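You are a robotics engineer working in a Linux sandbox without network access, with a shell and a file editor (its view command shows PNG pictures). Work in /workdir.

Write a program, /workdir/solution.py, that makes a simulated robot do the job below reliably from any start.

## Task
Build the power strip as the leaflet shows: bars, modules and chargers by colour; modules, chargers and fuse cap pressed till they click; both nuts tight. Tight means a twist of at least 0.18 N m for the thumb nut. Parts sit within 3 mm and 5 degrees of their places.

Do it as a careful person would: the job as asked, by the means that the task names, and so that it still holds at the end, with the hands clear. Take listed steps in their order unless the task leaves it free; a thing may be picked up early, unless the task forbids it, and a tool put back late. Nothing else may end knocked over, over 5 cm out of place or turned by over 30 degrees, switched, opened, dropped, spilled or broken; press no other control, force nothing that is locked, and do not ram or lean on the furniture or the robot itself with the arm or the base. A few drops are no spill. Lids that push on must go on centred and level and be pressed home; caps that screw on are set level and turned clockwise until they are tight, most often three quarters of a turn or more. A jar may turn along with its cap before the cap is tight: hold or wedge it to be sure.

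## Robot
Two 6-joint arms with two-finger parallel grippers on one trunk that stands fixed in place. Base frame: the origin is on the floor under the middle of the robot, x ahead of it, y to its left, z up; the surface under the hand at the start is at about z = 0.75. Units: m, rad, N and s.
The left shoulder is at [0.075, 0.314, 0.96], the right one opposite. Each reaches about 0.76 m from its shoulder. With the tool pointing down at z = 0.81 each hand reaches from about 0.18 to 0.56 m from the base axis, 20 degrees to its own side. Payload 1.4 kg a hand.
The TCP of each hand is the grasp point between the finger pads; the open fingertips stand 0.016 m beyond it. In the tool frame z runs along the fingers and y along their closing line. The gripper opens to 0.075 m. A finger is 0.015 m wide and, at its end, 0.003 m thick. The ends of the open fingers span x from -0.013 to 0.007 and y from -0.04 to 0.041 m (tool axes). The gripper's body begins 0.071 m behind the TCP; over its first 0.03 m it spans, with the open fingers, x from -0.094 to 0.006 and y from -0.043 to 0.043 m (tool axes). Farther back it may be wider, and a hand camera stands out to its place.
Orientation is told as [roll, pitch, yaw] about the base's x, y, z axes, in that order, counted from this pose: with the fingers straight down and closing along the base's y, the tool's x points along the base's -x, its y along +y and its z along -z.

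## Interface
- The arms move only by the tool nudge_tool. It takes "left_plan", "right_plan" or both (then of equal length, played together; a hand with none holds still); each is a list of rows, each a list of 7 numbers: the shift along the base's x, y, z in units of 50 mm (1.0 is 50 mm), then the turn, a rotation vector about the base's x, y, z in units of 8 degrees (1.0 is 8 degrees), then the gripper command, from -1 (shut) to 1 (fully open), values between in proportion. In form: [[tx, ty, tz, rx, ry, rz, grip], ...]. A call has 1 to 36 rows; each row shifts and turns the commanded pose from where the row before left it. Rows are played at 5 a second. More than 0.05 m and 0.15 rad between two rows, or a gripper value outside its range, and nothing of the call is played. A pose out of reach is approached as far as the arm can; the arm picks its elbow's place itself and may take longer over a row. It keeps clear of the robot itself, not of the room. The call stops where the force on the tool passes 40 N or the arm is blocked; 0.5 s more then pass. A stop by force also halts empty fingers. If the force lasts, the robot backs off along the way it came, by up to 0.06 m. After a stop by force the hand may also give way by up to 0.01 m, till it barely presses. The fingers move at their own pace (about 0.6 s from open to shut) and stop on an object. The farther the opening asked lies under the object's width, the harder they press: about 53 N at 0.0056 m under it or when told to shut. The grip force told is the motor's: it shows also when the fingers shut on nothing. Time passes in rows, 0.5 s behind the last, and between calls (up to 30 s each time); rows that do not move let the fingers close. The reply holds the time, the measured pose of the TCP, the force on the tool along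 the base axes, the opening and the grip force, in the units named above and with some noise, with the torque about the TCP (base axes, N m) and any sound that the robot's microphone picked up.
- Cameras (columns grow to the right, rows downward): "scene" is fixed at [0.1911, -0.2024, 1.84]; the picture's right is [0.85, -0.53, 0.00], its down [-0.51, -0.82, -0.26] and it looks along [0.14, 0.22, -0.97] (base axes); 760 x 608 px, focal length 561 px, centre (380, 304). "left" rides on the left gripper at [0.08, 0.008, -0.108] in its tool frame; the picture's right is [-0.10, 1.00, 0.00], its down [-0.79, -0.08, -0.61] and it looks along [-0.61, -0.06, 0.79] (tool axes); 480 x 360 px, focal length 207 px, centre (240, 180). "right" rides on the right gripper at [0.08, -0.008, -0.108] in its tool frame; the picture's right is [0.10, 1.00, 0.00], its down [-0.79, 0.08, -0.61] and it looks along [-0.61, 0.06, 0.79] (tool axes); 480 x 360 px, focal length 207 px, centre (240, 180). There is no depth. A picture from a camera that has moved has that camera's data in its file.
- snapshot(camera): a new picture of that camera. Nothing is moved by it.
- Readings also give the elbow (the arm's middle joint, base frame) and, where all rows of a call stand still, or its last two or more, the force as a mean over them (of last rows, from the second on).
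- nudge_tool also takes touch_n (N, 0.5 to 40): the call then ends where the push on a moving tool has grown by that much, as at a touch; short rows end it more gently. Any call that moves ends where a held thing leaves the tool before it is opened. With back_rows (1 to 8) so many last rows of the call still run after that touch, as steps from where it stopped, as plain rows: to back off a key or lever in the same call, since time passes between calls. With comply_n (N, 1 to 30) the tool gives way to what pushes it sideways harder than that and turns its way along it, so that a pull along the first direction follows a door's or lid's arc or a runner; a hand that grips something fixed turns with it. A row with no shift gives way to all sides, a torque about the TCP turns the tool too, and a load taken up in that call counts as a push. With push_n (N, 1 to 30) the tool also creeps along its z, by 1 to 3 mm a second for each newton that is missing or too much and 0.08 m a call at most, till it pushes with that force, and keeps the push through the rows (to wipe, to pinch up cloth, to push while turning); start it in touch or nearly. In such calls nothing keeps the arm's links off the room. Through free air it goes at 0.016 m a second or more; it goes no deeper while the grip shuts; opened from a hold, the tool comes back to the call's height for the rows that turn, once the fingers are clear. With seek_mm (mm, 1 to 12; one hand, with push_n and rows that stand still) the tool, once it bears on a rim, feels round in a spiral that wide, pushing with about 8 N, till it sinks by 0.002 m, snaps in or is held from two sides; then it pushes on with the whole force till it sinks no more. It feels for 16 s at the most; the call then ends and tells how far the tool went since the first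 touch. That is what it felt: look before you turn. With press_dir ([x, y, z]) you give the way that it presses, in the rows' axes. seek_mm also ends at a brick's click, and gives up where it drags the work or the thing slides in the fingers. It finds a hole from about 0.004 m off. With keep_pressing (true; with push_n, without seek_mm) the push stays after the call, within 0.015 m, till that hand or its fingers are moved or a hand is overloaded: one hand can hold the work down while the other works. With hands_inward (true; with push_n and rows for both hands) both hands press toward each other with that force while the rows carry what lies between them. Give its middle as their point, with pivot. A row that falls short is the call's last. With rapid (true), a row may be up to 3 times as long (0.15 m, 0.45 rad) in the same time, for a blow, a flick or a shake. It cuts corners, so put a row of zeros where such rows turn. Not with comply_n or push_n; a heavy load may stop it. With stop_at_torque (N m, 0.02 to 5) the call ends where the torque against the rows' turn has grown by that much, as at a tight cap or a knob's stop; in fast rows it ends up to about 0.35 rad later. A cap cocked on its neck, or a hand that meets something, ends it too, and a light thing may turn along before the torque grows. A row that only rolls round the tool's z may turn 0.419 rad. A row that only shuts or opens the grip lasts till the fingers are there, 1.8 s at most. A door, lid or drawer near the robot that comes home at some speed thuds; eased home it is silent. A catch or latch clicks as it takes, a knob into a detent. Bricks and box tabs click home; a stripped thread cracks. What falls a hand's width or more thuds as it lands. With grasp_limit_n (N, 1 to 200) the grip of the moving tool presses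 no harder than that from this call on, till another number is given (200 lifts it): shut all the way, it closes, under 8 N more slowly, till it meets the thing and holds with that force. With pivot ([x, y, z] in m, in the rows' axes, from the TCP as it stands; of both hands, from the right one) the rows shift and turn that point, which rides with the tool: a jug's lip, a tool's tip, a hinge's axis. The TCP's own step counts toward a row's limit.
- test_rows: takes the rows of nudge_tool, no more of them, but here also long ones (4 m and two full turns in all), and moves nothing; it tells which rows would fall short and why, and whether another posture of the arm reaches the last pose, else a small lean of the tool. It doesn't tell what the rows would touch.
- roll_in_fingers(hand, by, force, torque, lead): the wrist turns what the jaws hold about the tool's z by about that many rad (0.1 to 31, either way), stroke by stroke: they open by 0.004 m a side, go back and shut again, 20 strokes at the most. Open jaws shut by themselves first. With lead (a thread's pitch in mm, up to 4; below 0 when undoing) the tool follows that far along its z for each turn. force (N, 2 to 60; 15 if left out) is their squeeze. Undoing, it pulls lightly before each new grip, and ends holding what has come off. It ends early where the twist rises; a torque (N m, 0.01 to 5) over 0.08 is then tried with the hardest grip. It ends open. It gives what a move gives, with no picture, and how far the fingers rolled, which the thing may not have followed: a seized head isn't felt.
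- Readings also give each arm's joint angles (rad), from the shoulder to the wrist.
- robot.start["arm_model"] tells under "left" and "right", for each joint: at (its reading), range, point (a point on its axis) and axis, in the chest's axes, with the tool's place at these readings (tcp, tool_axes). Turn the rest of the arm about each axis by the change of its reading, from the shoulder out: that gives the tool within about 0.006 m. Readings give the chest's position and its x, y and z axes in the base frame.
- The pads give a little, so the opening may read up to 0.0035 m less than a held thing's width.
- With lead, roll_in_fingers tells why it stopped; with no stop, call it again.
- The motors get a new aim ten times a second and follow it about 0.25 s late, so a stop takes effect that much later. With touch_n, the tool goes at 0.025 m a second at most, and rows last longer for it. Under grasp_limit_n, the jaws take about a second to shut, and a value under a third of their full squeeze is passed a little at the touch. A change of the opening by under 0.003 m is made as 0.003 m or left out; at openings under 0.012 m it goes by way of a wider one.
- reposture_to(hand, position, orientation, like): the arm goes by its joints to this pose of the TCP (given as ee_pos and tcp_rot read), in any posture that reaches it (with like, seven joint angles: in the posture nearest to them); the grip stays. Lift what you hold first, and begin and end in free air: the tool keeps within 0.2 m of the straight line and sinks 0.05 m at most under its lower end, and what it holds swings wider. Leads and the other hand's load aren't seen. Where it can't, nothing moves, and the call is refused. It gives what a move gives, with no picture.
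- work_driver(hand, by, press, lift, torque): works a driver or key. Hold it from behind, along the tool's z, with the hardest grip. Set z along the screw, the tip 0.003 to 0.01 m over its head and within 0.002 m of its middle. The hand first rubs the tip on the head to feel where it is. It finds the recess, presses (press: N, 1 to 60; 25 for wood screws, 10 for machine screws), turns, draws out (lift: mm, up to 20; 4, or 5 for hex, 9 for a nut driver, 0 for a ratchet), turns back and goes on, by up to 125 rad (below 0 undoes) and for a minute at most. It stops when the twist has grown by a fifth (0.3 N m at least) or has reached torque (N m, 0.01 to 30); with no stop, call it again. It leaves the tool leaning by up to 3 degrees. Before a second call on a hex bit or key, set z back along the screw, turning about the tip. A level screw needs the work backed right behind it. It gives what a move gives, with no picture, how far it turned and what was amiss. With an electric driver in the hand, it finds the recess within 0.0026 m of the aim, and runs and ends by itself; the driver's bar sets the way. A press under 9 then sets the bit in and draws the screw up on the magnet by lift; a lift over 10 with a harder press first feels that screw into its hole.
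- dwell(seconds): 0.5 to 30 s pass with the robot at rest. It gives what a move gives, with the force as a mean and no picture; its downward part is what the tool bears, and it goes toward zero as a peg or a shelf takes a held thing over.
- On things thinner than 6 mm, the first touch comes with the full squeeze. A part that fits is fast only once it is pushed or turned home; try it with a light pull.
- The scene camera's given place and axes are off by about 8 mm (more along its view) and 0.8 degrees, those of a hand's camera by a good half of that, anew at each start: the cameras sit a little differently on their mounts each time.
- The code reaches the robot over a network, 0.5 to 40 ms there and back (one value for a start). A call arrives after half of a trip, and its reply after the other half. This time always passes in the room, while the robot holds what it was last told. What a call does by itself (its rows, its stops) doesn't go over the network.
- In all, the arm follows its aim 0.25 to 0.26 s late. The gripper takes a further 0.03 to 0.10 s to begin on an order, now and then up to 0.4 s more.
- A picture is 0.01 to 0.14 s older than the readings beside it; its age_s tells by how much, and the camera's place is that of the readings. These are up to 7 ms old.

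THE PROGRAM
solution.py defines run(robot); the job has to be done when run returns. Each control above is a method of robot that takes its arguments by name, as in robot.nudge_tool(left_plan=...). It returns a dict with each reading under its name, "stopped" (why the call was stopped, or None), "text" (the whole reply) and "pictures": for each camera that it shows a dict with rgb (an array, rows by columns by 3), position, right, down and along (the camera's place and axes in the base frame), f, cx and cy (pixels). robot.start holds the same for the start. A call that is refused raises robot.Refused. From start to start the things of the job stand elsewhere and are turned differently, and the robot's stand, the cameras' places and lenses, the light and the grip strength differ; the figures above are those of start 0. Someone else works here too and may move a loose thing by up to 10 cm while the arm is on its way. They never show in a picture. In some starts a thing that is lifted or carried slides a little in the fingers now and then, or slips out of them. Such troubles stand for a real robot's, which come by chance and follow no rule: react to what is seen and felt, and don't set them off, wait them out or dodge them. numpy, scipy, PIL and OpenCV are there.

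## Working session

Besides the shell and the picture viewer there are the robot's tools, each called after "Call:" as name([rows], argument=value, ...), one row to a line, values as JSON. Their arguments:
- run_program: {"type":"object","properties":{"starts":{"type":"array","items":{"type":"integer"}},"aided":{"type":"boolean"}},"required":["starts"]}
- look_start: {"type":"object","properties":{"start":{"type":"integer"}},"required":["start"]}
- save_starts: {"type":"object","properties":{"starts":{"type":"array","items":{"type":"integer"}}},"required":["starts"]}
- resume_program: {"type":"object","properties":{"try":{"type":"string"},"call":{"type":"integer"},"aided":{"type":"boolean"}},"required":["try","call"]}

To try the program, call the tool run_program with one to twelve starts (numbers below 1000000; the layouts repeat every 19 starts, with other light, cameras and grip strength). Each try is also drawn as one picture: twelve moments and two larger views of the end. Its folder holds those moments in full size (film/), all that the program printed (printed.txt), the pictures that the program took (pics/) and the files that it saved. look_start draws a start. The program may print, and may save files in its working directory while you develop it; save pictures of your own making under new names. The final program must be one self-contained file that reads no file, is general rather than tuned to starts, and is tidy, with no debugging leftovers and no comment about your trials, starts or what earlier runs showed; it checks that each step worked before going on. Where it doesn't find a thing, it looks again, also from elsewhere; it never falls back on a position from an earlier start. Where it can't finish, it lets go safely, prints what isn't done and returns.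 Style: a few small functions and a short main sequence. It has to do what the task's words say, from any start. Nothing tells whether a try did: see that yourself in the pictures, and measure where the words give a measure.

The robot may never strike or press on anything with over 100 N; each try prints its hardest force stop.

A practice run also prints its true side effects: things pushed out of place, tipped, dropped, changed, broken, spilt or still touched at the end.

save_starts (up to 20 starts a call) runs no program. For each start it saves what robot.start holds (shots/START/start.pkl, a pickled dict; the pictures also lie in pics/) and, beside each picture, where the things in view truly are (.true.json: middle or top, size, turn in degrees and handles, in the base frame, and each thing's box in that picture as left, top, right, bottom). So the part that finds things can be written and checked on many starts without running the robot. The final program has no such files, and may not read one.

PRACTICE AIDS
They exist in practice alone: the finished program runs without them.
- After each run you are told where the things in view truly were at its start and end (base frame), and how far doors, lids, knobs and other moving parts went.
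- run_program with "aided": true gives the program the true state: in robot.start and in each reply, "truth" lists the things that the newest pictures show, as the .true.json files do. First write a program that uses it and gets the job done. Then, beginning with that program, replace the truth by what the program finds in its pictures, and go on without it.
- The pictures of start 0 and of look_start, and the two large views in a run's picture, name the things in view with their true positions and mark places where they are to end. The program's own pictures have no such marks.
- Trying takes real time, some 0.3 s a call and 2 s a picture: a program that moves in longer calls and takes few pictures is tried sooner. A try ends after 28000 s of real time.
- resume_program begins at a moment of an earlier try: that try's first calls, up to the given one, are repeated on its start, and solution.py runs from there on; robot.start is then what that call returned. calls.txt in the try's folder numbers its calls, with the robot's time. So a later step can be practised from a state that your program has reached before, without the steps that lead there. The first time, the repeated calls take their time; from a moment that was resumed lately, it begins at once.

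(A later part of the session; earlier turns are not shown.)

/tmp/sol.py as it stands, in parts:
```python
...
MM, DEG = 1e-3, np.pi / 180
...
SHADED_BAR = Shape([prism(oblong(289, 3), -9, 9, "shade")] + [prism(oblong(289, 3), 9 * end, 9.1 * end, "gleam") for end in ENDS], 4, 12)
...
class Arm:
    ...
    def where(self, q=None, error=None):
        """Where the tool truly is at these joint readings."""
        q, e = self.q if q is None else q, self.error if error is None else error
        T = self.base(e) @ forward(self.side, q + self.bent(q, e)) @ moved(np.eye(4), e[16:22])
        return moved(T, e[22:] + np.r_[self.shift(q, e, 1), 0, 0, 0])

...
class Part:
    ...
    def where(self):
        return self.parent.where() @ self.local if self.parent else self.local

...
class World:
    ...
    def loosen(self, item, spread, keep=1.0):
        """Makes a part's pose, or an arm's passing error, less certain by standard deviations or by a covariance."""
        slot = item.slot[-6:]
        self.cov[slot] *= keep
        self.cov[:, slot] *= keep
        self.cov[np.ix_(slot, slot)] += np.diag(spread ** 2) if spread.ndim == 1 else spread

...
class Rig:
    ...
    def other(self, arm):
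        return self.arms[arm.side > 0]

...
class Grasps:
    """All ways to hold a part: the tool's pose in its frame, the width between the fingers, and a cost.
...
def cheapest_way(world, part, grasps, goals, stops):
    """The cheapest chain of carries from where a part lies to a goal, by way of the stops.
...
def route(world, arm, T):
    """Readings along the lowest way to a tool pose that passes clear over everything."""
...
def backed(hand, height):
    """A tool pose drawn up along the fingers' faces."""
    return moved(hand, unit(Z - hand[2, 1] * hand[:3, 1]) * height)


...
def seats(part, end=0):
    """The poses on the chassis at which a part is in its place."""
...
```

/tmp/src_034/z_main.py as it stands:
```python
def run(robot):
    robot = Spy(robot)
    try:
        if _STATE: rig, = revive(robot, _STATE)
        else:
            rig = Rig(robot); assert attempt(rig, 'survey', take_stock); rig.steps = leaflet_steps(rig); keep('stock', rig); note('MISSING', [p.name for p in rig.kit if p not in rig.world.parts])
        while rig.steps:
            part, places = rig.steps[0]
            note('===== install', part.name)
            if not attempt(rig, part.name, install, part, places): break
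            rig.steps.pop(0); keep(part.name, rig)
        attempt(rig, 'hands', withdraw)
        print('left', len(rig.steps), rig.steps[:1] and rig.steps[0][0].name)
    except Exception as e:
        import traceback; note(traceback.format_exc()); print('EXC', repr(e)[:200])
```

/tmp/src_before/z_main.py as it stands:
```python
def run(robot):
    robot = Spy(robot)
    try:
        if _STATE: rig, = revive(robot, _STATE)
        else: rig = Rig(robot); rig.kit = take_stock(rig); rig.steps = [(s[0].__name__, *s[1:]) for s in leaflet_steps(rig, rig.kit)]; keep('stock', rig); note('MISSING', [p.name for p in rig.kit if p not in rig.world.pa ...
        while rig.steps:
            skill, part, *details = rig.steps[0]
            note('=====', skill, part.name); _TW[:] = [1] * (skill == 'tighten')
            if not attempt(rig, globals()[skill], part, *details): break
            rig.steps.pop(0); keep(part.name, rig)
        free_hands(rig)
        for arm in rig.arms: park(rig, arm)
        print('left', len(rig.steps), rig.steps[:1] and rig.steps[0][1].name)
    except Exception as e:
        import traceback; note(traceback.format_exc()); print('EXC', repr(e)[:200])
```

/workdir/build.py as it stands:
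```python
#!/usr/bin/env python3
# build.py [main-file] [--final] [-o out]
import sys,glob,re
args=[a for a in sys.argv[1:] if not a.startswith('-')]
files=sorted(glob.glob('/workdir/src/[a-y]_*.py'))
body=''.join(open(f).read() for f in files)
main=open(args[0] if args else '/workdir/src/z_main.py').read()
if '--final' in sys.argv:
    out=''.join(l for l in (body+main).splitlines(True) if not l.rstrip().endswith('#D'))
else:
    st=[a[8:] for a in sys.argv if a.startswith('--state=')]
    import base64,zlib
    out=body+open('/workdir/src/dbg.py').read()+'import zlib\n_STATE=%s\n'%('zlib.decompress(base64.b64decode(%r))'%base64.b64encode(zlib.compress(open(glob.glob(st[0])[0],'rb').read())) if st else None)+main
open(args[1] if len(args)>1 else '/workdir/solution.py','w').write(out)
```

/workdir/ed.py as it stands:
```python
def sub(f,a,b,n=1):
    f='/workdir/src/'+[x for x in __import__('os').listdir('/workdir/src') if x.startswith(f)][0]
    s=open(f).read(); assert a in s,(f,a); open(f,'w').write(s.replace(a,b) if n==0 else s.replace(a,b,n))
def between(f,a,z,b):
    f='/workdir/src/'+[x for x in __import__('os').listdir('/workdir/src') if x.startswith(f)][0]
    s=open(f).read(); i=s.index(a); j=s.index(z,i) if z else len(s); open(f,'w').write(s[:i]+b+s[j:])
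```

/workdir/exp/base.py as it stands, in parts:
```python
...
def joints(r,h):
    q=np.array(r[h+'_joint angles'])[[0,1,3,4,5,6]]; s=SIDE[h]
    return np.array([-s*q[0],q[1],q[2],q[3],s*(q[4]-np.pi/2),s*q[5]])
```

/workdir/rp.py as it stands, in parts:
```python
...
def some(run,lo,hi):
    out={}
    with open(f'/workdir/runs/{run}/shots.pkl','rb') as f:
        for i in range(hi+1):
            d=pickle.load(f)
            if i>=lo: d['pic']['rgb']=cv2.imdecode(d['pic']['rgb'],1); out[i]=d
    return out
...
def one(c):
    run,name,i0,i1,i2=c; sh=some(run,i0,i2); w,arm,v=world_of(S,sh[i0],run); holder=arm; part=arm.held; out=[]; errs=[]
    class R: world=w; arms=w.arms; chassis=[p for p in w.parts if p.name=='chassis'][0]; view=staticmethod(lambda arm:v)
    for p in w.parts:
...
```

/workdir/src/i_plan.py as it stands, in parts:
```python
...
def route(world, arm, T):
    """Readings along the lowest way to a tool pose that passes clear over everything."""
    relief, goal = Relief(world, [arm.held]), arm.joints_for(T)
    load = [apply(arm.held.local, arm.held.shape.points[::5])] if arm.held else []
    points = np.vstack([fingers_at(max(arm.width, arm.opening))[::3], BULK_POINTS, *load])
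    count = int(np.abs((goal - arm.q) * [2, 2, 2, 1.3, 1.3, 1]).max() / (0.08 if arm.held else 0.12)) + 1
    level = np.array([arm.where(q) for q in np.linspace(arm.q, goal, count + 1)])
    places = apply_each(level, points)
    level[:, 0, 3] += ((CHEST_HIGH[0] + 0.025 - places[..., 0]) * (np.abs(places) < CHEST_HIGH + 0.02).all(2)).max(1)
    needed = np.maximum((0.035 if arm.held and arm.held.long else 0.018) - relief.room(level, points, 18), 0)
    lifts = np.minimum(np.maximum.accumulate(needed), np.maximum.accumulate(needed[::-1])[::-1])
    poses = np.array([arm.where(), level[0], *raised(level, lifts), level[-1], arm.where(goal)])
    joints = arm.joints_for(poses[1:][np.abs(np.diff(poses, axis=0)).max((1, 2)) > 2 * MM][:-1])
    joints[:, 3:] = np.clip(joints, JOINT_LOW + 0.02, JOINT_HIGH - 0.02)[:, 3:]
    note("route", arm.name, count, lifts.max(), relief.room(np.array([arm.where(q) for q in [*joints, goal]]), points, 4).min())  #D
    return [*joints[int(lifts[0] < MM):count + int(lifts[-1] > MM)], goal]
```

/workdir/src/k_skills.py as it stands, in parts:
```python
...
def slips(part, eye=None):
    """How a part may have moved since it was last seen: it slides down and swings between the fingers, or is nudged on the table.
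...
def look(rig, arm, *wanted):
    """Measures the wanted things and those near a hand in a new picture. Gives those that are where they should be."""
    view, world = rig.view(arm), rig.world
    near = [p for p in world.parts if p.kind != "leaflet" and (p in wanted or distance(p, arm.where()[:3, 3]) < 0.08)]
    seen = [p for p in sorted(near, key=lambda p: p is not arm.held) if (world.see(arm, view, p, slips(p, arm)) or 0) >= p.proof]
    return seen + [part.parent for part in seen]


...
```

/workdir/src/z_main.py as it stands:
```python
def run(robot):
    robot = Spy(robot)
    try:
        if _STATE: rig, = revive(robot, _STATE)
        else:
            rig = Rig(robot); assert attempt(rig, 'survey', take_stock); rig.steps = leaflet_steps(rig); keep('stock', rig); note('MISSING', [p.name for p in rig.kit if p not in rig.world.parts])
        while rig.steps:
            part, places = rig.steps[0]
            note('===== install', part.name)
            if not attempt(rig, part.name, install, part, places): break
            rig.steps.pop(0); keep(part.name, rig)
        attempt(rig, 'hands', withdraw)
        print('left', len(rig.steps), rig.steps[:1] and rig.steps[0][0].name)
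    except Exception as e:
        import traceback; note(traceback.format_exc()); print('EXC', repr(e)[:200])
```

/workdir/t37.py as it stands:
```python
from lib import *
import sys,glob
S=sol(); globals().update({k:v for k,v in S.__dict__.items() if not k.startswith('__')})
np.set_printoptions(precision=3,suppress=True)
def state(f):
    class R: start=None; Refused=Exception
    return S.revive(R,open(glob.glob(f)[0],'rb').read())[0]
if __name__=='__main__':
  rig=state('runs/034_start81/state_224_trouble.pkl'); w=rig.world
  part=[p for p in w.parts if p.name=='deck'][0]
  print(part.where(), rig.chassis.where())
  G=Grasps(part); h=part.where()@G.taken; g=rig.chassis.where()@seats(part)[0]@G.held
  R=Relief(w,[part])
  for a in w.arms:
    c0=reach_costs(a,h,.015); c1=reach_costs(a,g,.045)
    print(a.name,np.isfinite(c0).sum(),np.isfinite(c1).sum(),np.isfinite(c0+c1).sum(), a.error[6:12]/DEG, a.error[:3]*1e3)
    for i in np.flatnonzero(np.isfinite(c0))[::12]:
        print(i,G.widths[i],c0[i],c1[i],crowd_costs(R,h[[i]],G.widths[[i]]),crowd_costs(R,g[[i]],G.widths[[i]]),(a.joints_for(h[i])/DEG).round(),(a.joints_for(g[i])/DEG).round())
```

```bash
cd /workdir && export OMP_NUM_THREADS=1 && cp src/k_skills.py /tmp/k_before.py && cat > /tmp/e.py <<'E'
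import sys; sys.path.insert(0,'/workdir')
from ed import *
sub('k_','''    seen = [p for p in sorted(near''','''    for part in near:
        if part.shape is SHADED_BAR and part.parent is rig.other(arm):
            world.loosen(part, slips(part)[0] / 16)
    seen = [p for p in sorted(near''')
E
python3 /tmp/e.py; python3 build.py; sed -i 's/view=staticmethod(lambda arm:v)/view=staticmethod(lambda arm:v); other=staticmethod(lambda arm:w.arms[arm.side>0])/' rp.py; time N=24 python3 rp.py '\w+ bar' 034 | tail -27 | cut -c1-130
```

```text
77 brown bar (25, 26, 50) first [-2.   0.6 -1.9  0.9] rms [3.2 0.4 2.1 0.6] max [4.2 0.7 2.5 0.9]
77 green bar (246, 247, 271) first [ 0.5 -0.9  1.3  0.3] rms [0.8 0.5 0.9 0.5] max [1.8 0.9 1.3 1.1]
77 blue bar (302, 303, 327) first [ 0.3 -0.5  0.6 -0.2] rms [0.7 0.4 0.5 0.5] max [1.  0.8 0.9 0.8]
79 brown bar (25, 26, 45) first [-0.5 -0.3  1.2 -0.4] rms [1.5 0.2 0.5 0.9] max [2.2 0.3 1.2 1.6]
79 green bar (55, 56, 77) first [-0.4 -0.4 -0.6 -0.1] rms [0.3 0.4 0.4 0.6] max [0.6 1.  0.6 1.2]
79 blue bar (83, 84, 101) first [ 0.5  0.6  0.2 -0.8] rms [0.4 0.3 0.4 0.9] max [0.7 0.6 0.8 1.1]
81 brown bar (25, 26, 43) first [ 1.1 -1.   2.4 -0.4] rms [1.  1.1 1.8 0.6] max [1.3 1.5 2.4 0.9]
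81 green bar (49, 50, 71) first [-0.8  0.3 -0.1  0.2] rms [0.5 0.2 0.3 0.8] max [0.8 0.3 0.6 1.3]
81 blue bar (80, 81, 105) first [ 0.4 -0.4  0.4 -0.8] rms [1.8 0.6 0.4 0.7] max [2.5 1.3 0.6 0.9]
83 brown bar (25, 26, 45) first [-0.1 -0.3 -1.  -0.4] rms [0.5 0.4 1.1 0.6] max [0.8 0.6 1.5 0.9]
85 brown bar (25, 26, 45) first [-1.4  0.5 -1.4 -0.1] rms [1.8 0.3 1.7 0.7] max [2.2 0.6 2.1 1.2]
85 green bar (51, 52, 76) first [-0.7  0.3 -0.6 -0.2] rms [0.5 0.3 0.8 0.5] max [0.9 0.5 1.1 0.8]
85 blue bar (103, 104, 127) first [0.5 0.  0.6 0.2] rms [0.5 0.4 0.3 0.2] max [0.8 0.7 0.6 0.4]
86 brown bar (25, 26, 47) first [-0.7 -0.2  0.5  0.1] rms [0.8 0.3 0.6 0.7] max [1.2 0.6 1.  1.3]
87 brown bar (25, 26, 50) first [ 0.4 -0.5  1.8  1.4] rms [0.4 0.5 1.3 1.2] max [1.  0.9 1.8 1.8]
87 green bar (77, 78, 95) first [-0.8  0.2 -0.3  0.8] rms [1.3 0.5 0.5 0.5] max [2.  1.1 1.  0.8]
87 blue bar (101, 102, 123) first [0.5 0.6 0.2 0.4] rms [0.4 0.7 0.8 0.6] max [0.8 1.  1.1 0.9]
90 brown bar (25, 26, 49) first [-0.8 -0.  -0.1 -0.7] rms [1.4 0.3 0.3 0.4] max [1.9 0.5 0.8 0.7]
90 green bar (55, 56, 80) first [ 0.6  0.4  0.5 -1.1] rms [0.7 0.4 1.2 1.1] max [1.3 0.6 1.8 1.6]
90 blue bar (93, 94, 115) first [-0.   0.1 -0.4 -0.3] rms [0.5 0.6 0.3 0.6] max [1.  0.9 0.6 1. ]
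92 brown bar (25, 26, 45) first [-1.6  0.  -0.1  0.2] rms [1.7 0.3 0.5 0.9] max [1.9 0.5 0.7 1.4]
92 green bar (51, 52, 76) first [-1.4 -0.2 -0.3  0.3] rms [2.1 0.4 0.4 0.8] max [2.8 0.7 0.7 1.4]
92 blue bar (87, 88, 109) first [-1.4  0.2 -0.3  0.9] rms [1.  0.7 1.1 0.4] max [1.8 1.2 1.6 0.9]
93 brown bar (25, 26, 43) first [-1.5  0.4  1.3  0.1] rms [1.6 0.3 0.6 0.5] max [2.1 0.6 1.3 0.9]
93 green bar (49, 50, 74) first [-0.4  0.1  0.1 -0.8] rms [1.5 0.3 0.4 0.5] max [2.1 0.6 0.9 0.9]
93 blue bar (83, 84, 108) first [ 0.7  0.8 -0.2  0.6] rms [0.5 0.5 0.3 0.8] max [0.7 0.8 0.6 1.4]
mean rms [1.05, 0.44, 0.76, 0.66]
real	2m15.078s
user	3m24.737s
sys	0m4.070s
```

```bash
cd /workdir && export OMP_NUM_THREADS=1 && python3 build.py && cat > t45.py <<'E'
from t37 import *
rig=state('runs/034_start83/state_*stock.pkl'); w=rig.world
S.note=lambda *a:print(*a)
arm=w.arms[0]
for nm in ('white module','blue module','red module'):
    part=[p for p in w.parts if p.name==nm][0]
    a,g,i=cheapest_way(w,part,Grasps(part),[rig.chassis.where()@s for s in seats(part)],[])
    r=route(w,a,backed(part.where()@g[0],.04))
    print(np.array([a.where(q)[:3,3] for q in [a.q]+r])*1e3)
print(len(route(w,arm,arm.where())))
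E
python3 t45.py; rm -rf /tmp/src_036; cp -r src /tmp/src_036; free -m; nproc
```

```text
way white module 8.743503004312515 [(0, 186, 1)] 2 2
route left 8 0.0 0.0251663152367414
[[262.592 474.217 947.106]
 [246.242 476.669 912.066]
 [237.029 476.197 895.11 ]
 [227.273 474.534 878.656]
 [217.087 471.654 862.784]
 [206.589 467.543 847.571]
 [202.27  462.201 833.092]
 [209.854 455.638 819.417]
 [185.115 455.648 819.373]]
way blue module 14.256559610366821 [(0, 186, 1)] 2 2
route left 12 0.0 0.025359773300411614
[[262.592 474.217 947.106]
 [260.581 451.574 923.205]
 [258.07  440.043 911.508]
 [254.548 428.462 900.04 ]
 [250.013 416.898 888.834]
 [244.465 405.423 877.921]
 [237.914 394.106 867.332]
 [230.372 383.017 857.099]
 [221.859 372.225 847.25 ]
 [212.397 361.798 837.815]
 [202.017 351.802 828.821]
 [199.442 342.302 820.295]
 [190.736 342.312 820.251]]
way red module 3.0870401200372726 [(0, 49, 1)] 2 2
route left 11 0.0 0.025779515909810202
[[262.592 474.217 947.106]
 [289.593 451.211 924.106]
 [301.585 437.957 912.502]
 [312.444 423.666 900.867]
 [322.085 408.45  889.221]
 [330.432 392.424 877.579]
 [337.422 375.713 865.961]
 [343.004 358.443 854.384]
 [347.139 340.747 842.866]
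 [349.8   322.757 831.424]
 [350.956 304.617 820.031]]
route left 1 0.0 0.18113749481817476
1
               total        used        free      shared  buff/cache   available
Mem:            3984         365        2745          13        1116        3619
Swap:              0           0           0
1
```

```bash
cd /workdir && export OMP_NUM_THREADS=1 && python3 - <<'E'
from ed import *
sub('i_','''return [*joints[int(lifts[0] < MM):count + int(lifts[-1] > MM)], goal]''','''return [*joints, goal]''')
sub('i_','''that passes clear over everything.''','''that passes clear over everything, and in front of the robot's chest.''')
E
python3 build.py; python3 t45.py | head -13; rm -rf /tmp/src_036; cp -r src /tmp/src_036
```

```text
way white module 8.743503004312515 [(0, 186, 1)] 2 2
route left 8 0.0 0.0251663152367414
[[262.592 474.217 947.106]
 [254.803 475.99  929.441]
 [246.242 476.669 912.066]
 [237.029 476.197 895.11 ]
 [227.273 474.534 878.656]
 [217.087 471.654 862.784]
 [206.589 467.543 847.571]
 [202.27  462.201 833.092]
 [209.854 455.638 819.417]
 [185.115 455.648 819.373]]
way blue module 14.256559610366821 [(0, 186, 1)] 2 2
```

Call:
run_program(starts=[96,98,99,100,102,104,105,106,107,113], aided=true)

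```text
start 96: the program ran to its end; ended at 2106 s after 1429 calls; force stops 0; side effects: none; picture: runs/036_start96/film.png
truly, at the start (base frame, m): strip chassis middle [0.538, -0.029, 0.784], turned -87.0 degrees; brown bus bar middle [0.646, 0.162, 0.761], turned -87.0 degrees; green bus bar middle [0.679, 0.164, 0.761], turned -87.0 degrees; blue bus bar middle [0.613, 0.16, 0.761], turned -87.0 degrees; module deck middle [0.669, -0.192, 0.766], turned -91.0 degrees; face plate middle [0.398, -0.034, 0.764], turned -84.0 degrees; end block middle [0.415, -0.278, 0.76], turned 153.0 degrees; end block middle [0.659, -0.435, 0.76], turned -161.0 degrees; cartridge fuse middle [0.548, 0.307, 0.769], turned -87.0 degrees; fuse module middle [0.436, 0.306, 0.766], turned -79.0 degrees; lamp module middle [0.477, 0.236, 0.765], turned -167.0 degrees; white socket module middle [0.453, 0.374, 0.764], turned -83.0 degrees; red socket module middle [0.546, 0.254, 0.764], turned -78.0 degrees; blue socket module middle [0.385, 0.213, 0.764], turned -64.0 degrees; usb module middle [0.531, 0.388, 0.764], turned -131.0 degrees; thumb nut middle [0.573, -0.317, 0.758], turned -107.0 degrees
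truly, at the end (base frame, m): strip chassis middle [0.538, -0.028, 0.784], turned -87.0 degrees; brown bus bar middle [0.52, -0.028, 0.767], turned -87.0 degrees; module deck middle [0.539, -0.029, 0.782], turned -87.0 degrees; face plate middle [0.539, -0.028, 0.805], turned -87.0 degrees; end block middle [0.531, 0.143, 0.793], turned 93.0 degrees; end block middle [0.547, -0.2, 0.793], turned -88.0 degrees; fuse module middle [0.533, 0.096, 0.799], turned -87.0 degrees; lamp module middle [0.535, 0.046, 0.799], turned 93.0 degrees; white socket module middle [0.538, -0.004, 0.797], turned 93.0 degrees; red socket module middle [0.54, -0.053, 0.797], turned -87.0 degrees; blue socket module middle [0.543, -0.103, 0.797], turned -87.0 degrees; usb module middle [0.545, -0.153, 0.797], turned -87.0 degrees; thumb nut middle [0.53, 0.144, 0.815], turned -67.0 degrees; thumb nut middle [0.546, -0.2, 0.815], turned -80.0 degrees; fuse cap middle [0.533, 0.096, 0.823], turned 162.0 degrees; white test charger middle [0.538, -0.004, 0.825], turned -88.0 degrees
green bar: the fingers did not close on it
blue bar: the fingers did not close on it
blue bar: the fingers did not close on it
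thumb nut: it is not where it was
blue charger: the hand cannot get there
left 0 []

start 98: the program ran to its end; ended at 2417 s after 1845 calls; force stops 0; side effects: rail fuse link is still touched; picture: runs/036_start98/film.png
truly, at the start (base frame, m): strip chassis middle [0.438, 0.021, 0.784], turned -87.0 degrees; brown bus bar middle [0.546, 0.212, 0.761], turned -87.0 degrees; green bus bar middle [0.61, 0.211, 0.751], turned -87.0 degrees; blue bus bar middle [0.513, 0.21, 0.761], turned -87.0 degrees; module deck middle [0.567, -0.182, 0.766], turned -87.0 degrees; face plate middle [0.303, 0.011, 0.764], turned -85.0 degrees; end block middle [0.323, -0.413, 0.76], turned -152.0 degrees; end block middle [0.485, -0.289, 0.76], turned -168.0 degrees; cartridge fuse middle [0.448, 0.357, 0.769], turned -87.0 degrees; fuse module middle [0.372, 0.393, 0.766], turned -97.0 degrees; lamp module middle [0.371, 0.267, 0.765], turned -87.0 degrees; white socket module middle [0.275, 0.397, 0.764], turned 56.0 degrees; red socket module middle [0.443, 0.289, 0.764], turned -91.0 degrees; blue socket module middle [0.3, 0.26, 0.764], turned -51.0 degrees; usb module middle [0.449, 0.505, 0.764], turned 151.0 degrees; thumb nut middle [0.349, -0.251, 0.758], turned 94.0 degrees
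truly, at the end (base frame, m): strip chassis middle [0.439, 0.021, 0.784], turned -87.0 degrees; module deck middle [0.438, 0.021, 0.782], turned -87.0 degrees; face plate middle [0.438, 0.02, 0.805], turned -87.0 degrees; end block middle [0.448, -0.151, 0.793], turned 93.0 degrees; end block middle [0.429, 0.192, 0.793], turned 93.0 degrees; cartridge fuse middle [0.412, 0.153, 0.823], turned -100.0 degrees; fuse module middle [0.432, 0.146, 0.799], turned -87.0 degrees; lamp module middle [0.435, 0.096, 0.799], turned -87.0 degrees; white socket module middle [0.437, 0.046, 0.797], turned -87.0 degrees; red socket module middle [0.44, -0.004, 0.797], turned -87.0 degrees; blue socket module middle [0.442, -0.054, 0.797], turned -87.0 degrees; usb module middle [0.445, -0.104, 0.797], turned 93.0 degrees; thumb nut middle [0.43, 0.193, 0.815], turned 105.0 degrees; thumb nut middle [0.448, -0.151, 0.815], turned 160.0 degrees; fuse cap middle [0.276, 0.482, 0.762], turned 150.0 degrees; white test charger middle [0.274, -0.33, 0.761], turned -151.0 degrees
red module: it lies another way round
end block: the arm was stopped
end block: it is not where it was
fuse: it is not held as it should be
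fuse: it does not go in
fuse: it does not go in
fuse: it does not go in
fuse: it does not go in
fuse: it does not go in
hands: the hand cannot get there
hands: the hand cannot get there
hands: the hand cannot get there
hands: the hand cannot get there
hands: the hand cannot get there
hands: the hand cannot get there
left 5 fuse

start 99: the program ran to its end; ended at 2283 s after 1438 calls; force stops 0; side effects: none; picture: runs/036_start99/film.png
truly, at the start (base frame, m): strip chassis middle [0.384, 0.123, 0.784], turned -88.0 degrees; brown bus bar middle [0.496, 0.312, 0.761], turned -87.0 degrees; green bus bar middle [0.529, 0.314, 0.761], turned -87.0 degrees; blue bus bar middle [0.463, 0.31, 0.761], turned -87.0 degrees; module deck middle [0.56, -0.044, 0.766], turned -86.0 degrees; face plate middle [0.276, 0.113, 0.764], turned -84.0 degrees; end block middle [0.258, -0.125, 0.76], turned 9.0 degrees; end block middle [0.323, -0.195, 0.76], turned -4.0 degrees; fuse module middle [0.318, 0.441, 0.766], turned -169.0 degrees; lamp module middle [0.325, 0.373, 0.765], turned -92.0 degrees; white socket module middle [0.219, 0.55, 0.764], turned 151.0 degrees; red socket module middle [0.399, 0.367, 0.764], turned -81.0 degrees; blue socket module middle [0.246, 0.394, 0.764], turned -170.0 degrees; usb module middle [0.471, 0.631, 0.764], turned -97.0 degrees; thumb nut middle [0.436, -0.174, 0.758], turned -150.0 degrees; thumb nut middle [0.278, -0.32, 0.758], turned 65.0 degrees
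truly, at the end (base frame, m): strip chassis middle [0.384, 0.123, 0.784], turned -88.0 degrees; module deck middle [0.385, 0.124, 0.782], turned -88.0 degrees; face plate middle [0.385, 0.124, 0.805], turned -88.0 degrees; end block middle [0.379, 0.295, 0.793], turned -87.0 degrees; end block middle [0.391, -0.048, 0.793], turned 92.0 degrees; fuse module middle [0.38, 0.249, 0.799], turned 92.0 degrees; lamp module middle [0.382, 0.199, 0.799], turned 92.0 degrees; white socket module middle [0.384, 0.149, 0.797], turned 92.0 degrees; red socket module middle [0.386, 0.099, 0.797], turned 92.0 degrees; blue socket module middle [0.388, 0.049, 0.797], turned -88.0 degrees; usb module middle [0.39, -0.001, 0.797], turned 92.0 degrees; thumb nut middle [0.378, 0.295, 0.815], turned -16.0 degrees; thumb nut middle [0.391, -0.048, 0.815], turned 64.0 degrees; fuse cap middle [0.38, 0.249, 0.823], turned 28.0 degrees; white test charger middle [0.384, 0.149, 0.825], turned 93.0 degrees; red test charger middle [0.386, 0.098, 0.825], turned -86.0 degrees
blue bar: the arm was stopped
white charger: the hand cannot get there
red charger: the arm was stopped
red charger: it lies another way round
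red charger: it is not where it was
left 0 []

start 100: the program ran to its end; ended at 2359 s after 1890 calls; force stops 0; side effects: none; picture: runs/036_start100/film.png
truly, at the start (base frame, m): strip chassis middle [0.538, -0.079, 0.784], turned -87.0 degrees; brown bus bar middle [0.646, 0.112, 0.761], turned -87.0 degrees; green bus bar middle [0.679, 0.114, 0.761], turned -87.0 degrees; blue bus bar middle [0.613, 0.11, 0.761], turned -87.0 degrees; module deck middle [0.673, -0.248, 0.766], turned -88.0 degrees; face plate middle [0.423, -0.085, 0.764], turned -87.0 degrees; end block middle [0.402, -0.357, 0.76], turned -92.0 degrees; end block middle [0.398, -0.433, 0.76], turned 42.0 degrees; cartridge fuse middle [0.548, 0.257, 0.769], turned -87.0 degrees; fuse module middle [0.496, 0.29, 0.766], turned -111.0 degrees; lamp module middle [0.473, 0.183, 0.765], turned -71.0 degrees; white socket module middle [0.397, 0.284, 0.764], turned 43.0 degrees; red socket module middle [0.547, 0.161, 0.764], turned 5.0 degrees; blue socket module middle [0.397, 0.194, 0.764], turned -111.0 degrees; usb module middle [0.4, 0.362, 0.764], turned -99.0 degrees; thumb nut middle [0.663, -0.521, 0.758], turned 106.0 degrees
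truly, at the end (base frame, m): strip chassis middle [0.511, -0.064, 0.784], turned -77.0 degrees; brown bus bar middle [0.492, -0.068, 0.767], turned -77.0 degrees; module deck middle [0.511, -0.064, 0.782], turned -77.0 degrees; face plate middle [0.511, -0.064, 0.805], turned 103.0 degrees; end block middle [0.471, 0.104, 0.793], turned -77.0 degrees; end block middle [0.55, -0.231, 0.793], turned -76.0 degrees; cartridge fuse middle [0.482, 0.058, 0.817], turned -100.0 degrees; fuse module middle [0.482, 0.057, 0.8], turned -77.0 degrees; lamp module middle [0.494, 0.009, 0.799], turned -76.0 degrees; white socket module middle [0.506, -0.04, 0.797], turned -76.0 degrees; red socket module middle [0.517, -0.089, 0.797], turned 103.0 degrees; blue socket module middle [0.529, -0.137, 0.797], turned -77.0 degrees; usb module middle [0.54, -0.186, 0.797], turned -77.0 degrees; thumb nut middle [0.471, 0.103, 0.815], turned 142.0 degrees; thumb nut middle [0.55, -0.231, 0.815], turned 98.0 degrees; fuse cap middle [0.745, 0.221, 0.762], turned 174.0 degrees
fuse: it does not go in
fuse: it does not go in
fuse: it does not go in
fuse: it does not go in
fuse: it does not go in
fuse: it does not go in
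left 5 fuse

start 102: the program ran to its end; ended at 400 s after 231 calls; force stops 0; side effects: none; picture: runs/036_start102/film.png
truly, at the start (base frame, m): strip chassis middle [0.329, 0.059, 0.784], turned 95.0 degrees; brown bus bar middle [0.446, 0.262, 0.761], turned -87.0 degrees; green bus bar middle [0.508, 0.271, 0.751], turned -84.0 degrees; blue bus bar middle [0.413, 0.26, 0.761], turned -87.0 degrees; module deck middle [0.468, -0.128, 0.766], turned -89.0 degrees; face plate middle [0.205, 0.063, 0.764], turned -84.0 degrees; end block middle [0.411, -0.397, 0.76], turned 22.0 degrees; end block middle [0.33, -0.438, 0.76], turned -177.0 degrees; cartridge fuse middle [0.348, 0.407, 0.769], turned -87.0 degrees; fuse module middle [0.279, 0.428, 0.766], turned -87.0 degrees; lamp module middle [0.287, 0.339, 0.765], turned -89.0 degrees; white socket module middle [0.184, 0.451, 0.764], turned -32.0 degrees; red socket module middle [0.35, 0.302, 0.764], turned 4.0 degrees; blue socket module middle [0.189, 0.339, 0.764], turned -72.0 degrees; usb module middle [0.416, 0.461, 0.764], turned -100.0 degrees; thumb nut middle [0.381, -0.219, 0.758], turned -110.0 degrees
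truly, at the end (base frame, m): strip chassis middle [0.329, 0.059, 0.784], turned 95.0 degrees; brown bus bar middle [0.348, 0.059, 0.767], turned -85.0 degrees; green bus bar middle [0.5, 0.269, 0.751], turned -87.0 degrees; blue bus bar middle [0.413, 0.26, 0.761], turned -87.0 degrees; module deck middle [0.468, -0.128, 0.766], turned -89.0 degrees; face plate middle [0.205, 0.063, 0.764], turned -84.0 degrees; end block middle [0.411, -0.397, 0.76], turned 22.0 degrees; end block middle [0.33, -0.438, 0.76], turned -177.0 degrees; cartridge fuse middle [0.348, 0.407, 0.769], turned -87.0 degrees; fuse module middle [0.279, 0.428, 0.766], turned -87.0 degrees; lamp module middle [0.287, 0.339, 0.765], turned -89.0 degrees; white socket module middle [0.184, 0.451, 0.764], turned -32.0 degrees; red socket module middle [0.35, 0.302, 0.764], turned 4.0 degrees; usb module middle [0.416, 0.461, 0.764], turned -100.0 degrees; thumb nut middle [0.381, -0.219, 0.758], turned -110.0 degrees; fuse cap middle [0.277, 0.525, 0.762], turned 22.0 degrees
green bar: the arm was stopped
green bar: the arm was stopped
green bar: the arm was stopped
green bar: the arm was stopped
green bar: the arm was stopped
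green bar: the arm was stopped
left 19 green bar

start 104: the program ran to its end; ended at 1872 s after 1206 calls; force stops 0; side effects: none; picture: runs/036_start104/film.png
truly, at the start (base frame, m): strip chassis middle [0.476, 0.035, 0.784], turned -87.0 degrees; brown bus bar middle [0.596, 0.212, 0.761], turned -87.0 degrees; green bus bar middle [0.636, 0.21, 0.761], turned -87.0 degrees; blue bus bar middle [0.563, 0.21, 0.761], turned -87.0 degrees; module deck middle [0.624, -0.187, 0.766], turned -91.0 degrees; face plate middle [0.373, 0.015, 0.764], turned -87.0 degrees; end block middle [0.377, -0.221, 0.76], turned -59.0 degrees; end block middle [0.372, -0.405, 0.76], turned -64.0 degrees; cartridge fuse middle [0.498, 0.357, 0.769], turned -87.0 degrees; fuse module middle [0.387, 0.356, 0.766], turned -93.0 degrees; lamp module middle [0.425, 0.292, 0.765], turned -88.0 degrees; white socket module middle [0.442, 0.433, 0.764], turned 121.0 degrees; red socket module middle [0.505, 0.311, 0.765], turned 74.0 degrees; blue socket module middle [0.355, 0.273, 0.764], turned -95.0 degrees; usb module middle [0.573, 0.496, 0.764], turned 81.0 degrees; thumb nut middle [0.542, -0.282, 0.758], turned 87.0 degrees
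truly, at the end (base frame, m): strip chassis middle [0.476, 0.035, 0.784], turned -87.0 degrees; module deck middle [0.476, 0.035, 0.782], turned -87.0 degrees; face plate middle [0.476, 0.035, 0.805], turned -87.0 degrees; end block middle [0.467, 0.208, 0.793], turned -86.0 degrees; end block middle [0.484, -0.136, 0.793], turned 92.0 degrees; fuse module middle [0.47, 0.16, 0.799], turned -87.0 degrees; lamp module middle [0.472, 0.11, 0.799], turned -87.0 degrees; white socket module middle [0.475, 0.06, 0.797], turned 93.0 degrees; red socket module middle [0.477, 0.01, 0.797], turned -87.0 degrees; blue socket module middle [0.48, -0.04, 0.797], turned 93.0 degrees; usb module middle [0.482, -0.09, 0.797], turned -87.0 degrees; thumb nut middle [0.467, 0.207, 0.815], turned 129.0 degrees; thumb nut middle [0.484, -0.136, 0.815], turned 161.0 degrees; fuse cap middle [0.47, 0.16, 0.823], turned 25.0 degrees; white test charger middle [0.475, 0.06, 0.825], turned -87.0 degrees; red test charger middle [0.477, 0.01, 0.825], turned -87.0 degrees
left 0 []

start 105: the program ran to its end; ended at 2018 s after 1464 calls; force stops 0; side effects: none; picture: runs/036_start105/film.png
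truly, at the start (base frame, m): strip chassis middle [0.488, 0.121, 0.784], turned -87.0 degrees; brown bus bar middle [0.596, 0.312, 0.761], turned -87.0 degrees; green bus bar middle [0.678, 0.267, 0.759], turned -99.0 degrees; blue bus bar middle [0.563, 0.31, 0.761], turned -87.0 degrees; module deck middle [0.622, -0.085, 0.766], turned -90.0 degrees; face plate middle [0.372, 0.109, 0.764], turned -86.0 degrees; end block middle [0.389, -0.133, 0.76], turned -92.0 degrees; end block middle [0.39, -0.351, 0.76], turned -104.0 degrees; cartridge fuse middle [0.498, 0.457, 0.769], turned -87.0 degrees; fuse module middle [0.435, 0.49, 0.766], turned -44.0 degrees; lamp module middle [0.412, 0.399, 0.765], turned -67.0 degrees; white socket module middle [0.337, 0.458, 0.764], turned -25.0 degrees; red socket module middle [0.51, 0.398, 0.764], turned 1.0 degrees; blue socket module middle [0.341, 0.384, 0.764], turned -90.0 degrees; usb module middle [0.331, 0.593, 0.764], turned -124.0 degrees; thumb nut middle [0.463, -0.107, 0.758], turned -19.0 degrees
truly, at the end (base frame, m): strip chassis middle [0.487, 0.121, 0.784], turned -86.0 degrees; brown bus bar middle [0.468, 0.119, 0.767], turned 94.0 degrees; module deck middle [0.487, 0.121, 0.782], turned -86.0 degrees; face plate middle [0.487, 0.121, 0.805], turned -86.0 degrees; end block middle [0.476, 0.293, 0.793], turned -86.0 degrees; end block middle [0.498, -0.051, 0.793], turned -86.0 degrees; cartridge fuse middle [0.421, 0.237, 0.753], turned 70.0 degrees; fuse module middle [0.479, 0.245, 0.799], turned -86.0 degrees; lamp module middle [0.482, 0.195, 0.799], turned -86.0 degrees; white socket module middle [0.485, 0.146, 0.797], turned -86.0 degrees; red socket module middle [0.488, 0.096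, 0.797], turned -86.0 degrees; blue socket module middle [0.491, 0.046, 0.797], turned 93.0 degrees; usb module middle [0.495, -0.004, 0.797], turned 93.0 degrees; thumb nut middle [0.476, 0.292, 0.815], turned 130.0 degrees; thumb nut middle [0.498, -0.051, 0.815], turned -78.0 degrees; fuse cap middle [0.532, 0.619, 0.762], turned -100.0 degrees
thumb nut: it is not where it was
fuse: it does not go in
fuse: it does not sit in its place
fuse: it is not where it was
fuse: no hand can bring it to its place
fuse: no hand can bring it to its place
fuse: no hand can bring it to its place
left 5 fuse

start 106: the program ran to its end; ended at 1958 s after 1326 calls; force stops 0; side effects: none; picture: runs/036_start106/film.png
truly, at the start (base frame, m): strip chassis middle [0.488, -0.029, 0.784], turned -87.0 degrees; brown bus bar middle [0.68, 0.112, 0.759], turned -88.0 degrees; green bus bar middle [0.629, 0.165, 0.761], turned -80.0 degrees; blue bus bar middle [0.563, 0.16, 0.761], turned -87.0 degrees; module deck middle [0.616, -0.274, 0.766], turned -84.0 degrees; face plate middle [0.347, -0.028, 0.764], turned -84.0 degrees; end block middle [0.368, -0.294, 0.76], turned -134.0 degrees; end block middle [0.424, -0.548, 0.76], turned -125.0 degrees; cartridge fuse middle [0.498, 0.307, 0.769], turned -87.0 degrees; fuse module middle [0.436, 0.329, 0.766], turned -80.0 degrees; lamp module middle [0.403, 0.233, 0.765], turned -87.0 degrees; white socket module middle [0.337, 0.323, 0.764], turned -88.0 degrees; red socket module middle [0.487, 0.21, 0.764], turned -87.0 degrees; blue socket module middle [0.34, 0.212, 0.764], turned -82.0 degrees; usb module middle [0.503, 0.438, 0.764], turned -11.0 degrees; thumb nut middle [0.526, -0.317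, 0.758], turned -160.0 degrees
truly, at the end (base frame, m): strip chassis middle [0.488, -0.029, 0.784], turned -87.0 degrees; brown bus bar middle [0.469, -0.031, 0.767], turned -87.0 degrees; module deck middle [0.488, -0.03, 0.782], turned -87.0 degrees; face plate middle [0.488, -0.03, 0.805], turned -87.0 degrees; end block middle [0.478, 0.142, 0.793], turned -86.0 degrees; end block middle [0.497, -0.201, 0.793], turned -87.0 degrees; fuse module middle [0.481, 0.095, 0.799], turned -87.0 degrees; lamp module middle [0.484, 0.045, 0.799], turned -87.0 degrees; white socket module middle [0.486, -0.005, 0.797], turned 93.0 degrees; red socket module middle [0.489, -0.055, 0.797], turned -87.0 degrees; blue socket module middle [0.492, -0.105, 0.797], turned -87.0 degrees; usb module middle [0.494, -0.155, 0.797], turned -87.0 degrees; thumb nut middle [0.497, -0.201, 0.815], turned 180.0 degrees; thumb nut middle [0.479, 0.143, 0.815], turned -123.0 degrees; fuse cap middle [0.481, 0.095, 0.823], turned -174.0 degrees; white test charger middle [0.486, -0.005, 0.825], turned -87.0 degrees
red module: it lies another way round
left 0 []

start 107: the program ran to its end; ended at 2302 s after 1762 calls; force stops 0; side effects: none; picture: runs/036_start107/film.png
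truly, at the start (base frame, m): strip chassis middle [0.382, -0.025, 0.784], turned -86.0 degrees; brown bus bar middle [0.496, 0.162, 0.761], turned -87.0 degrees; green bus bar middle [0.55, 0.168, 0.759], turned -88.0 degrees; blue bus bar middle [0.463, 0.16, 0.761], turned -87.0 degrees; module deck middle [0.531, -0.27, 0.766], turned -79.0 degrees; face plate middle [0.256, -0.039, 0.764], turned -82.0 degrees; end block middle [0.295, -0.273, 0.76], turned 69.0 degrees; end block middle [0.411, -0.512, 0.76], turned 125.0 degrees; cartridge fuse middle [0.398, 0.307, 0.769], turned -87.0 degrees; fuse module middle [0.345, 0.313, 0.766], turned -94.0 degrees; lamp module middle [0.323, 0.231, 0.765], turned -92.0 degrees; white socket module middle [0.23, 0.32, 0.764], turned -83.0 degrees; red socket module middle [0.403, 0.227, 0.764], turned -88.0 degrees; blue socket module middle [0.25, 0.221, 0.764], turned 6.0 degrees; usb module middle [0.285, 0.41, 0.764], turned 9.0 degrees; thumb nut middle [0.299, -0.335, 0.758], turned -26.0 degrees
truly, at the end (base frame, m): strip chassis middle [0.384, -0.026, 0.784], turned -86.0 degrees; brown bus bar middle [0.365, -0.026, 0.767], turned -86.0 degrees; module deck middle [0.385, -0.027, 0.782], turned -86.0 degrees; face plate middle [0.385, -0.027, 0.805], turned -86.0 degrees; end block middle [0.373, 0.145, 0.793], turned 95.0 degrees; end block middle [0.396, -0.197, 0.793], turned -86.0 degrees; fuse module middle [0.376, 0.098, 0.799], turned -86.0 degrees; lamp module middle [0.38, 0.048, 0.799], turned 94.0 degrees; white socket module middle [0.383, -0.002, 0.797], turned -86.0 degrees; red socket module middle [0.386, -0.052, 0.797], turned -86.0 degrees; blue socket module middle [0.39, -0.102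, 0.797], turned 94.0 degrees; usb module middle [0.393, -0.152, 0.797], turned -87.0 degrees; thumb nut middle [0.372, 0.145, 0.815], turned 103.0 degrees; thumb nut middle [0.396, -0.198, 0.815], turned 7.0 degrees; fuse cap middle [0.376, 0.098, 0.823], turned -26.0 degrees; white test charger middle [0.383, -0.003, 0.825], turned -86.0 degrees
grey module: it is not where it was
thumb nut: it does not go in
left 0 []

start 113: the program ran to its end; ended at 226 s after 125 calls; force stops 0; side effects: none; picture: runs/036_start113/film.png
truly, at the start (base frame, m): strip chassis middle [0.538, -0.029, 0.784], turned -87.0 degrees; brown bus bar middle [0.646, 0.162, 0.761], turned -87.0 degrees; green bus bar middle [0.711, 0.187, 0.759], turned -82.0 degrees; blue bus bar middle [0.613, 0.16, 0.761], turned -87.0 degrees; module deck middle [0.665, -0.227, 0.766], turned -93.0 degrees; face plate middle [0.414, -0.07, 0.764], turned -86.0 degrees; end block middle [0.399, -0.334, 0.76], turned -16.0 degrees; end block middle [0.407, -0.458, 0.76], turned 21.0 degrees; cartridge fuse middle [0.548, 0.307, 0.769], turned -87.0 degrees; fuse module middle [0.51, 0.358, 0.766], turned -109.0 degrees; lamp module middle [0.401, 0.243, 0.765], turned -86.0 degrees; white socket module middle [0.372, 0.32, 0.764], turned 121.0 degrees; red socket module middle [0.537, 0.217, 0.764], turned -2.0 degrees; blue socket module middle [0.377, 0.168, 0.764], turned -150.0 degrees; usb module middle [0.518, 0.463, 0.764], turned -156.0 degrees; thumb nut middle [0.574, -0.327, 0.758], turned -77.0 degrees
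truly, at the end (base frame, m): strip chassis middle [0.538, -0.029, 0.784], turned -87.0 degrees; brown bus bar middle [0.519, -0.031, 0.767], turned -87.0 degrees; green bus bar middle [0.726, 0.189, 0.751], turned -84.0 degrees; blue bus bar middle [0.613, 0.16, 0.761], turned -87.0 degrees; module deck middle [0.665, -0.227, 0.766], turned -93.0 degrees; face plate middle [0.414, -0.07, 0.764], turned -86.0 degrees; end block middle [0.399, -0.334, 0.76], turned -16.0 degrees; end block middle [0.407, -0.458, 0.76], turned 21.0 degrees; cartridge fuse middle [0.548, 0.307, 0.769], turned -87.0 degrees; fuse module middle [0.51, 0.358, 0.766], turned -109.0 degrees; lamp module middle [0.401, 0.243, 0.765], turned -86.0 degrees; white socket module middle [0.372, 0.32, 0.764], turned 121.0 degrees; red socket module middle [0.537, 0.217, 0.764], turned -2.0 degrees; blue socket module middle [0.377, 0.168, 0.764], turned -150.0 degrees; usb module middle [0.518, 0.463, 0.764], turned -156.0 degrees; thumb nut middle [0.574, -0.327, 0.758], turned -77.0 degrees
green bar: the fingers did not close on it
green bar: it is not where it was
green bar: no hand can bring it to its place
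green bar: no hand can bring it to its place
green bar: no hand can bring it to its place
green bar: no hand can bring it to its place
left 19 green bar
```

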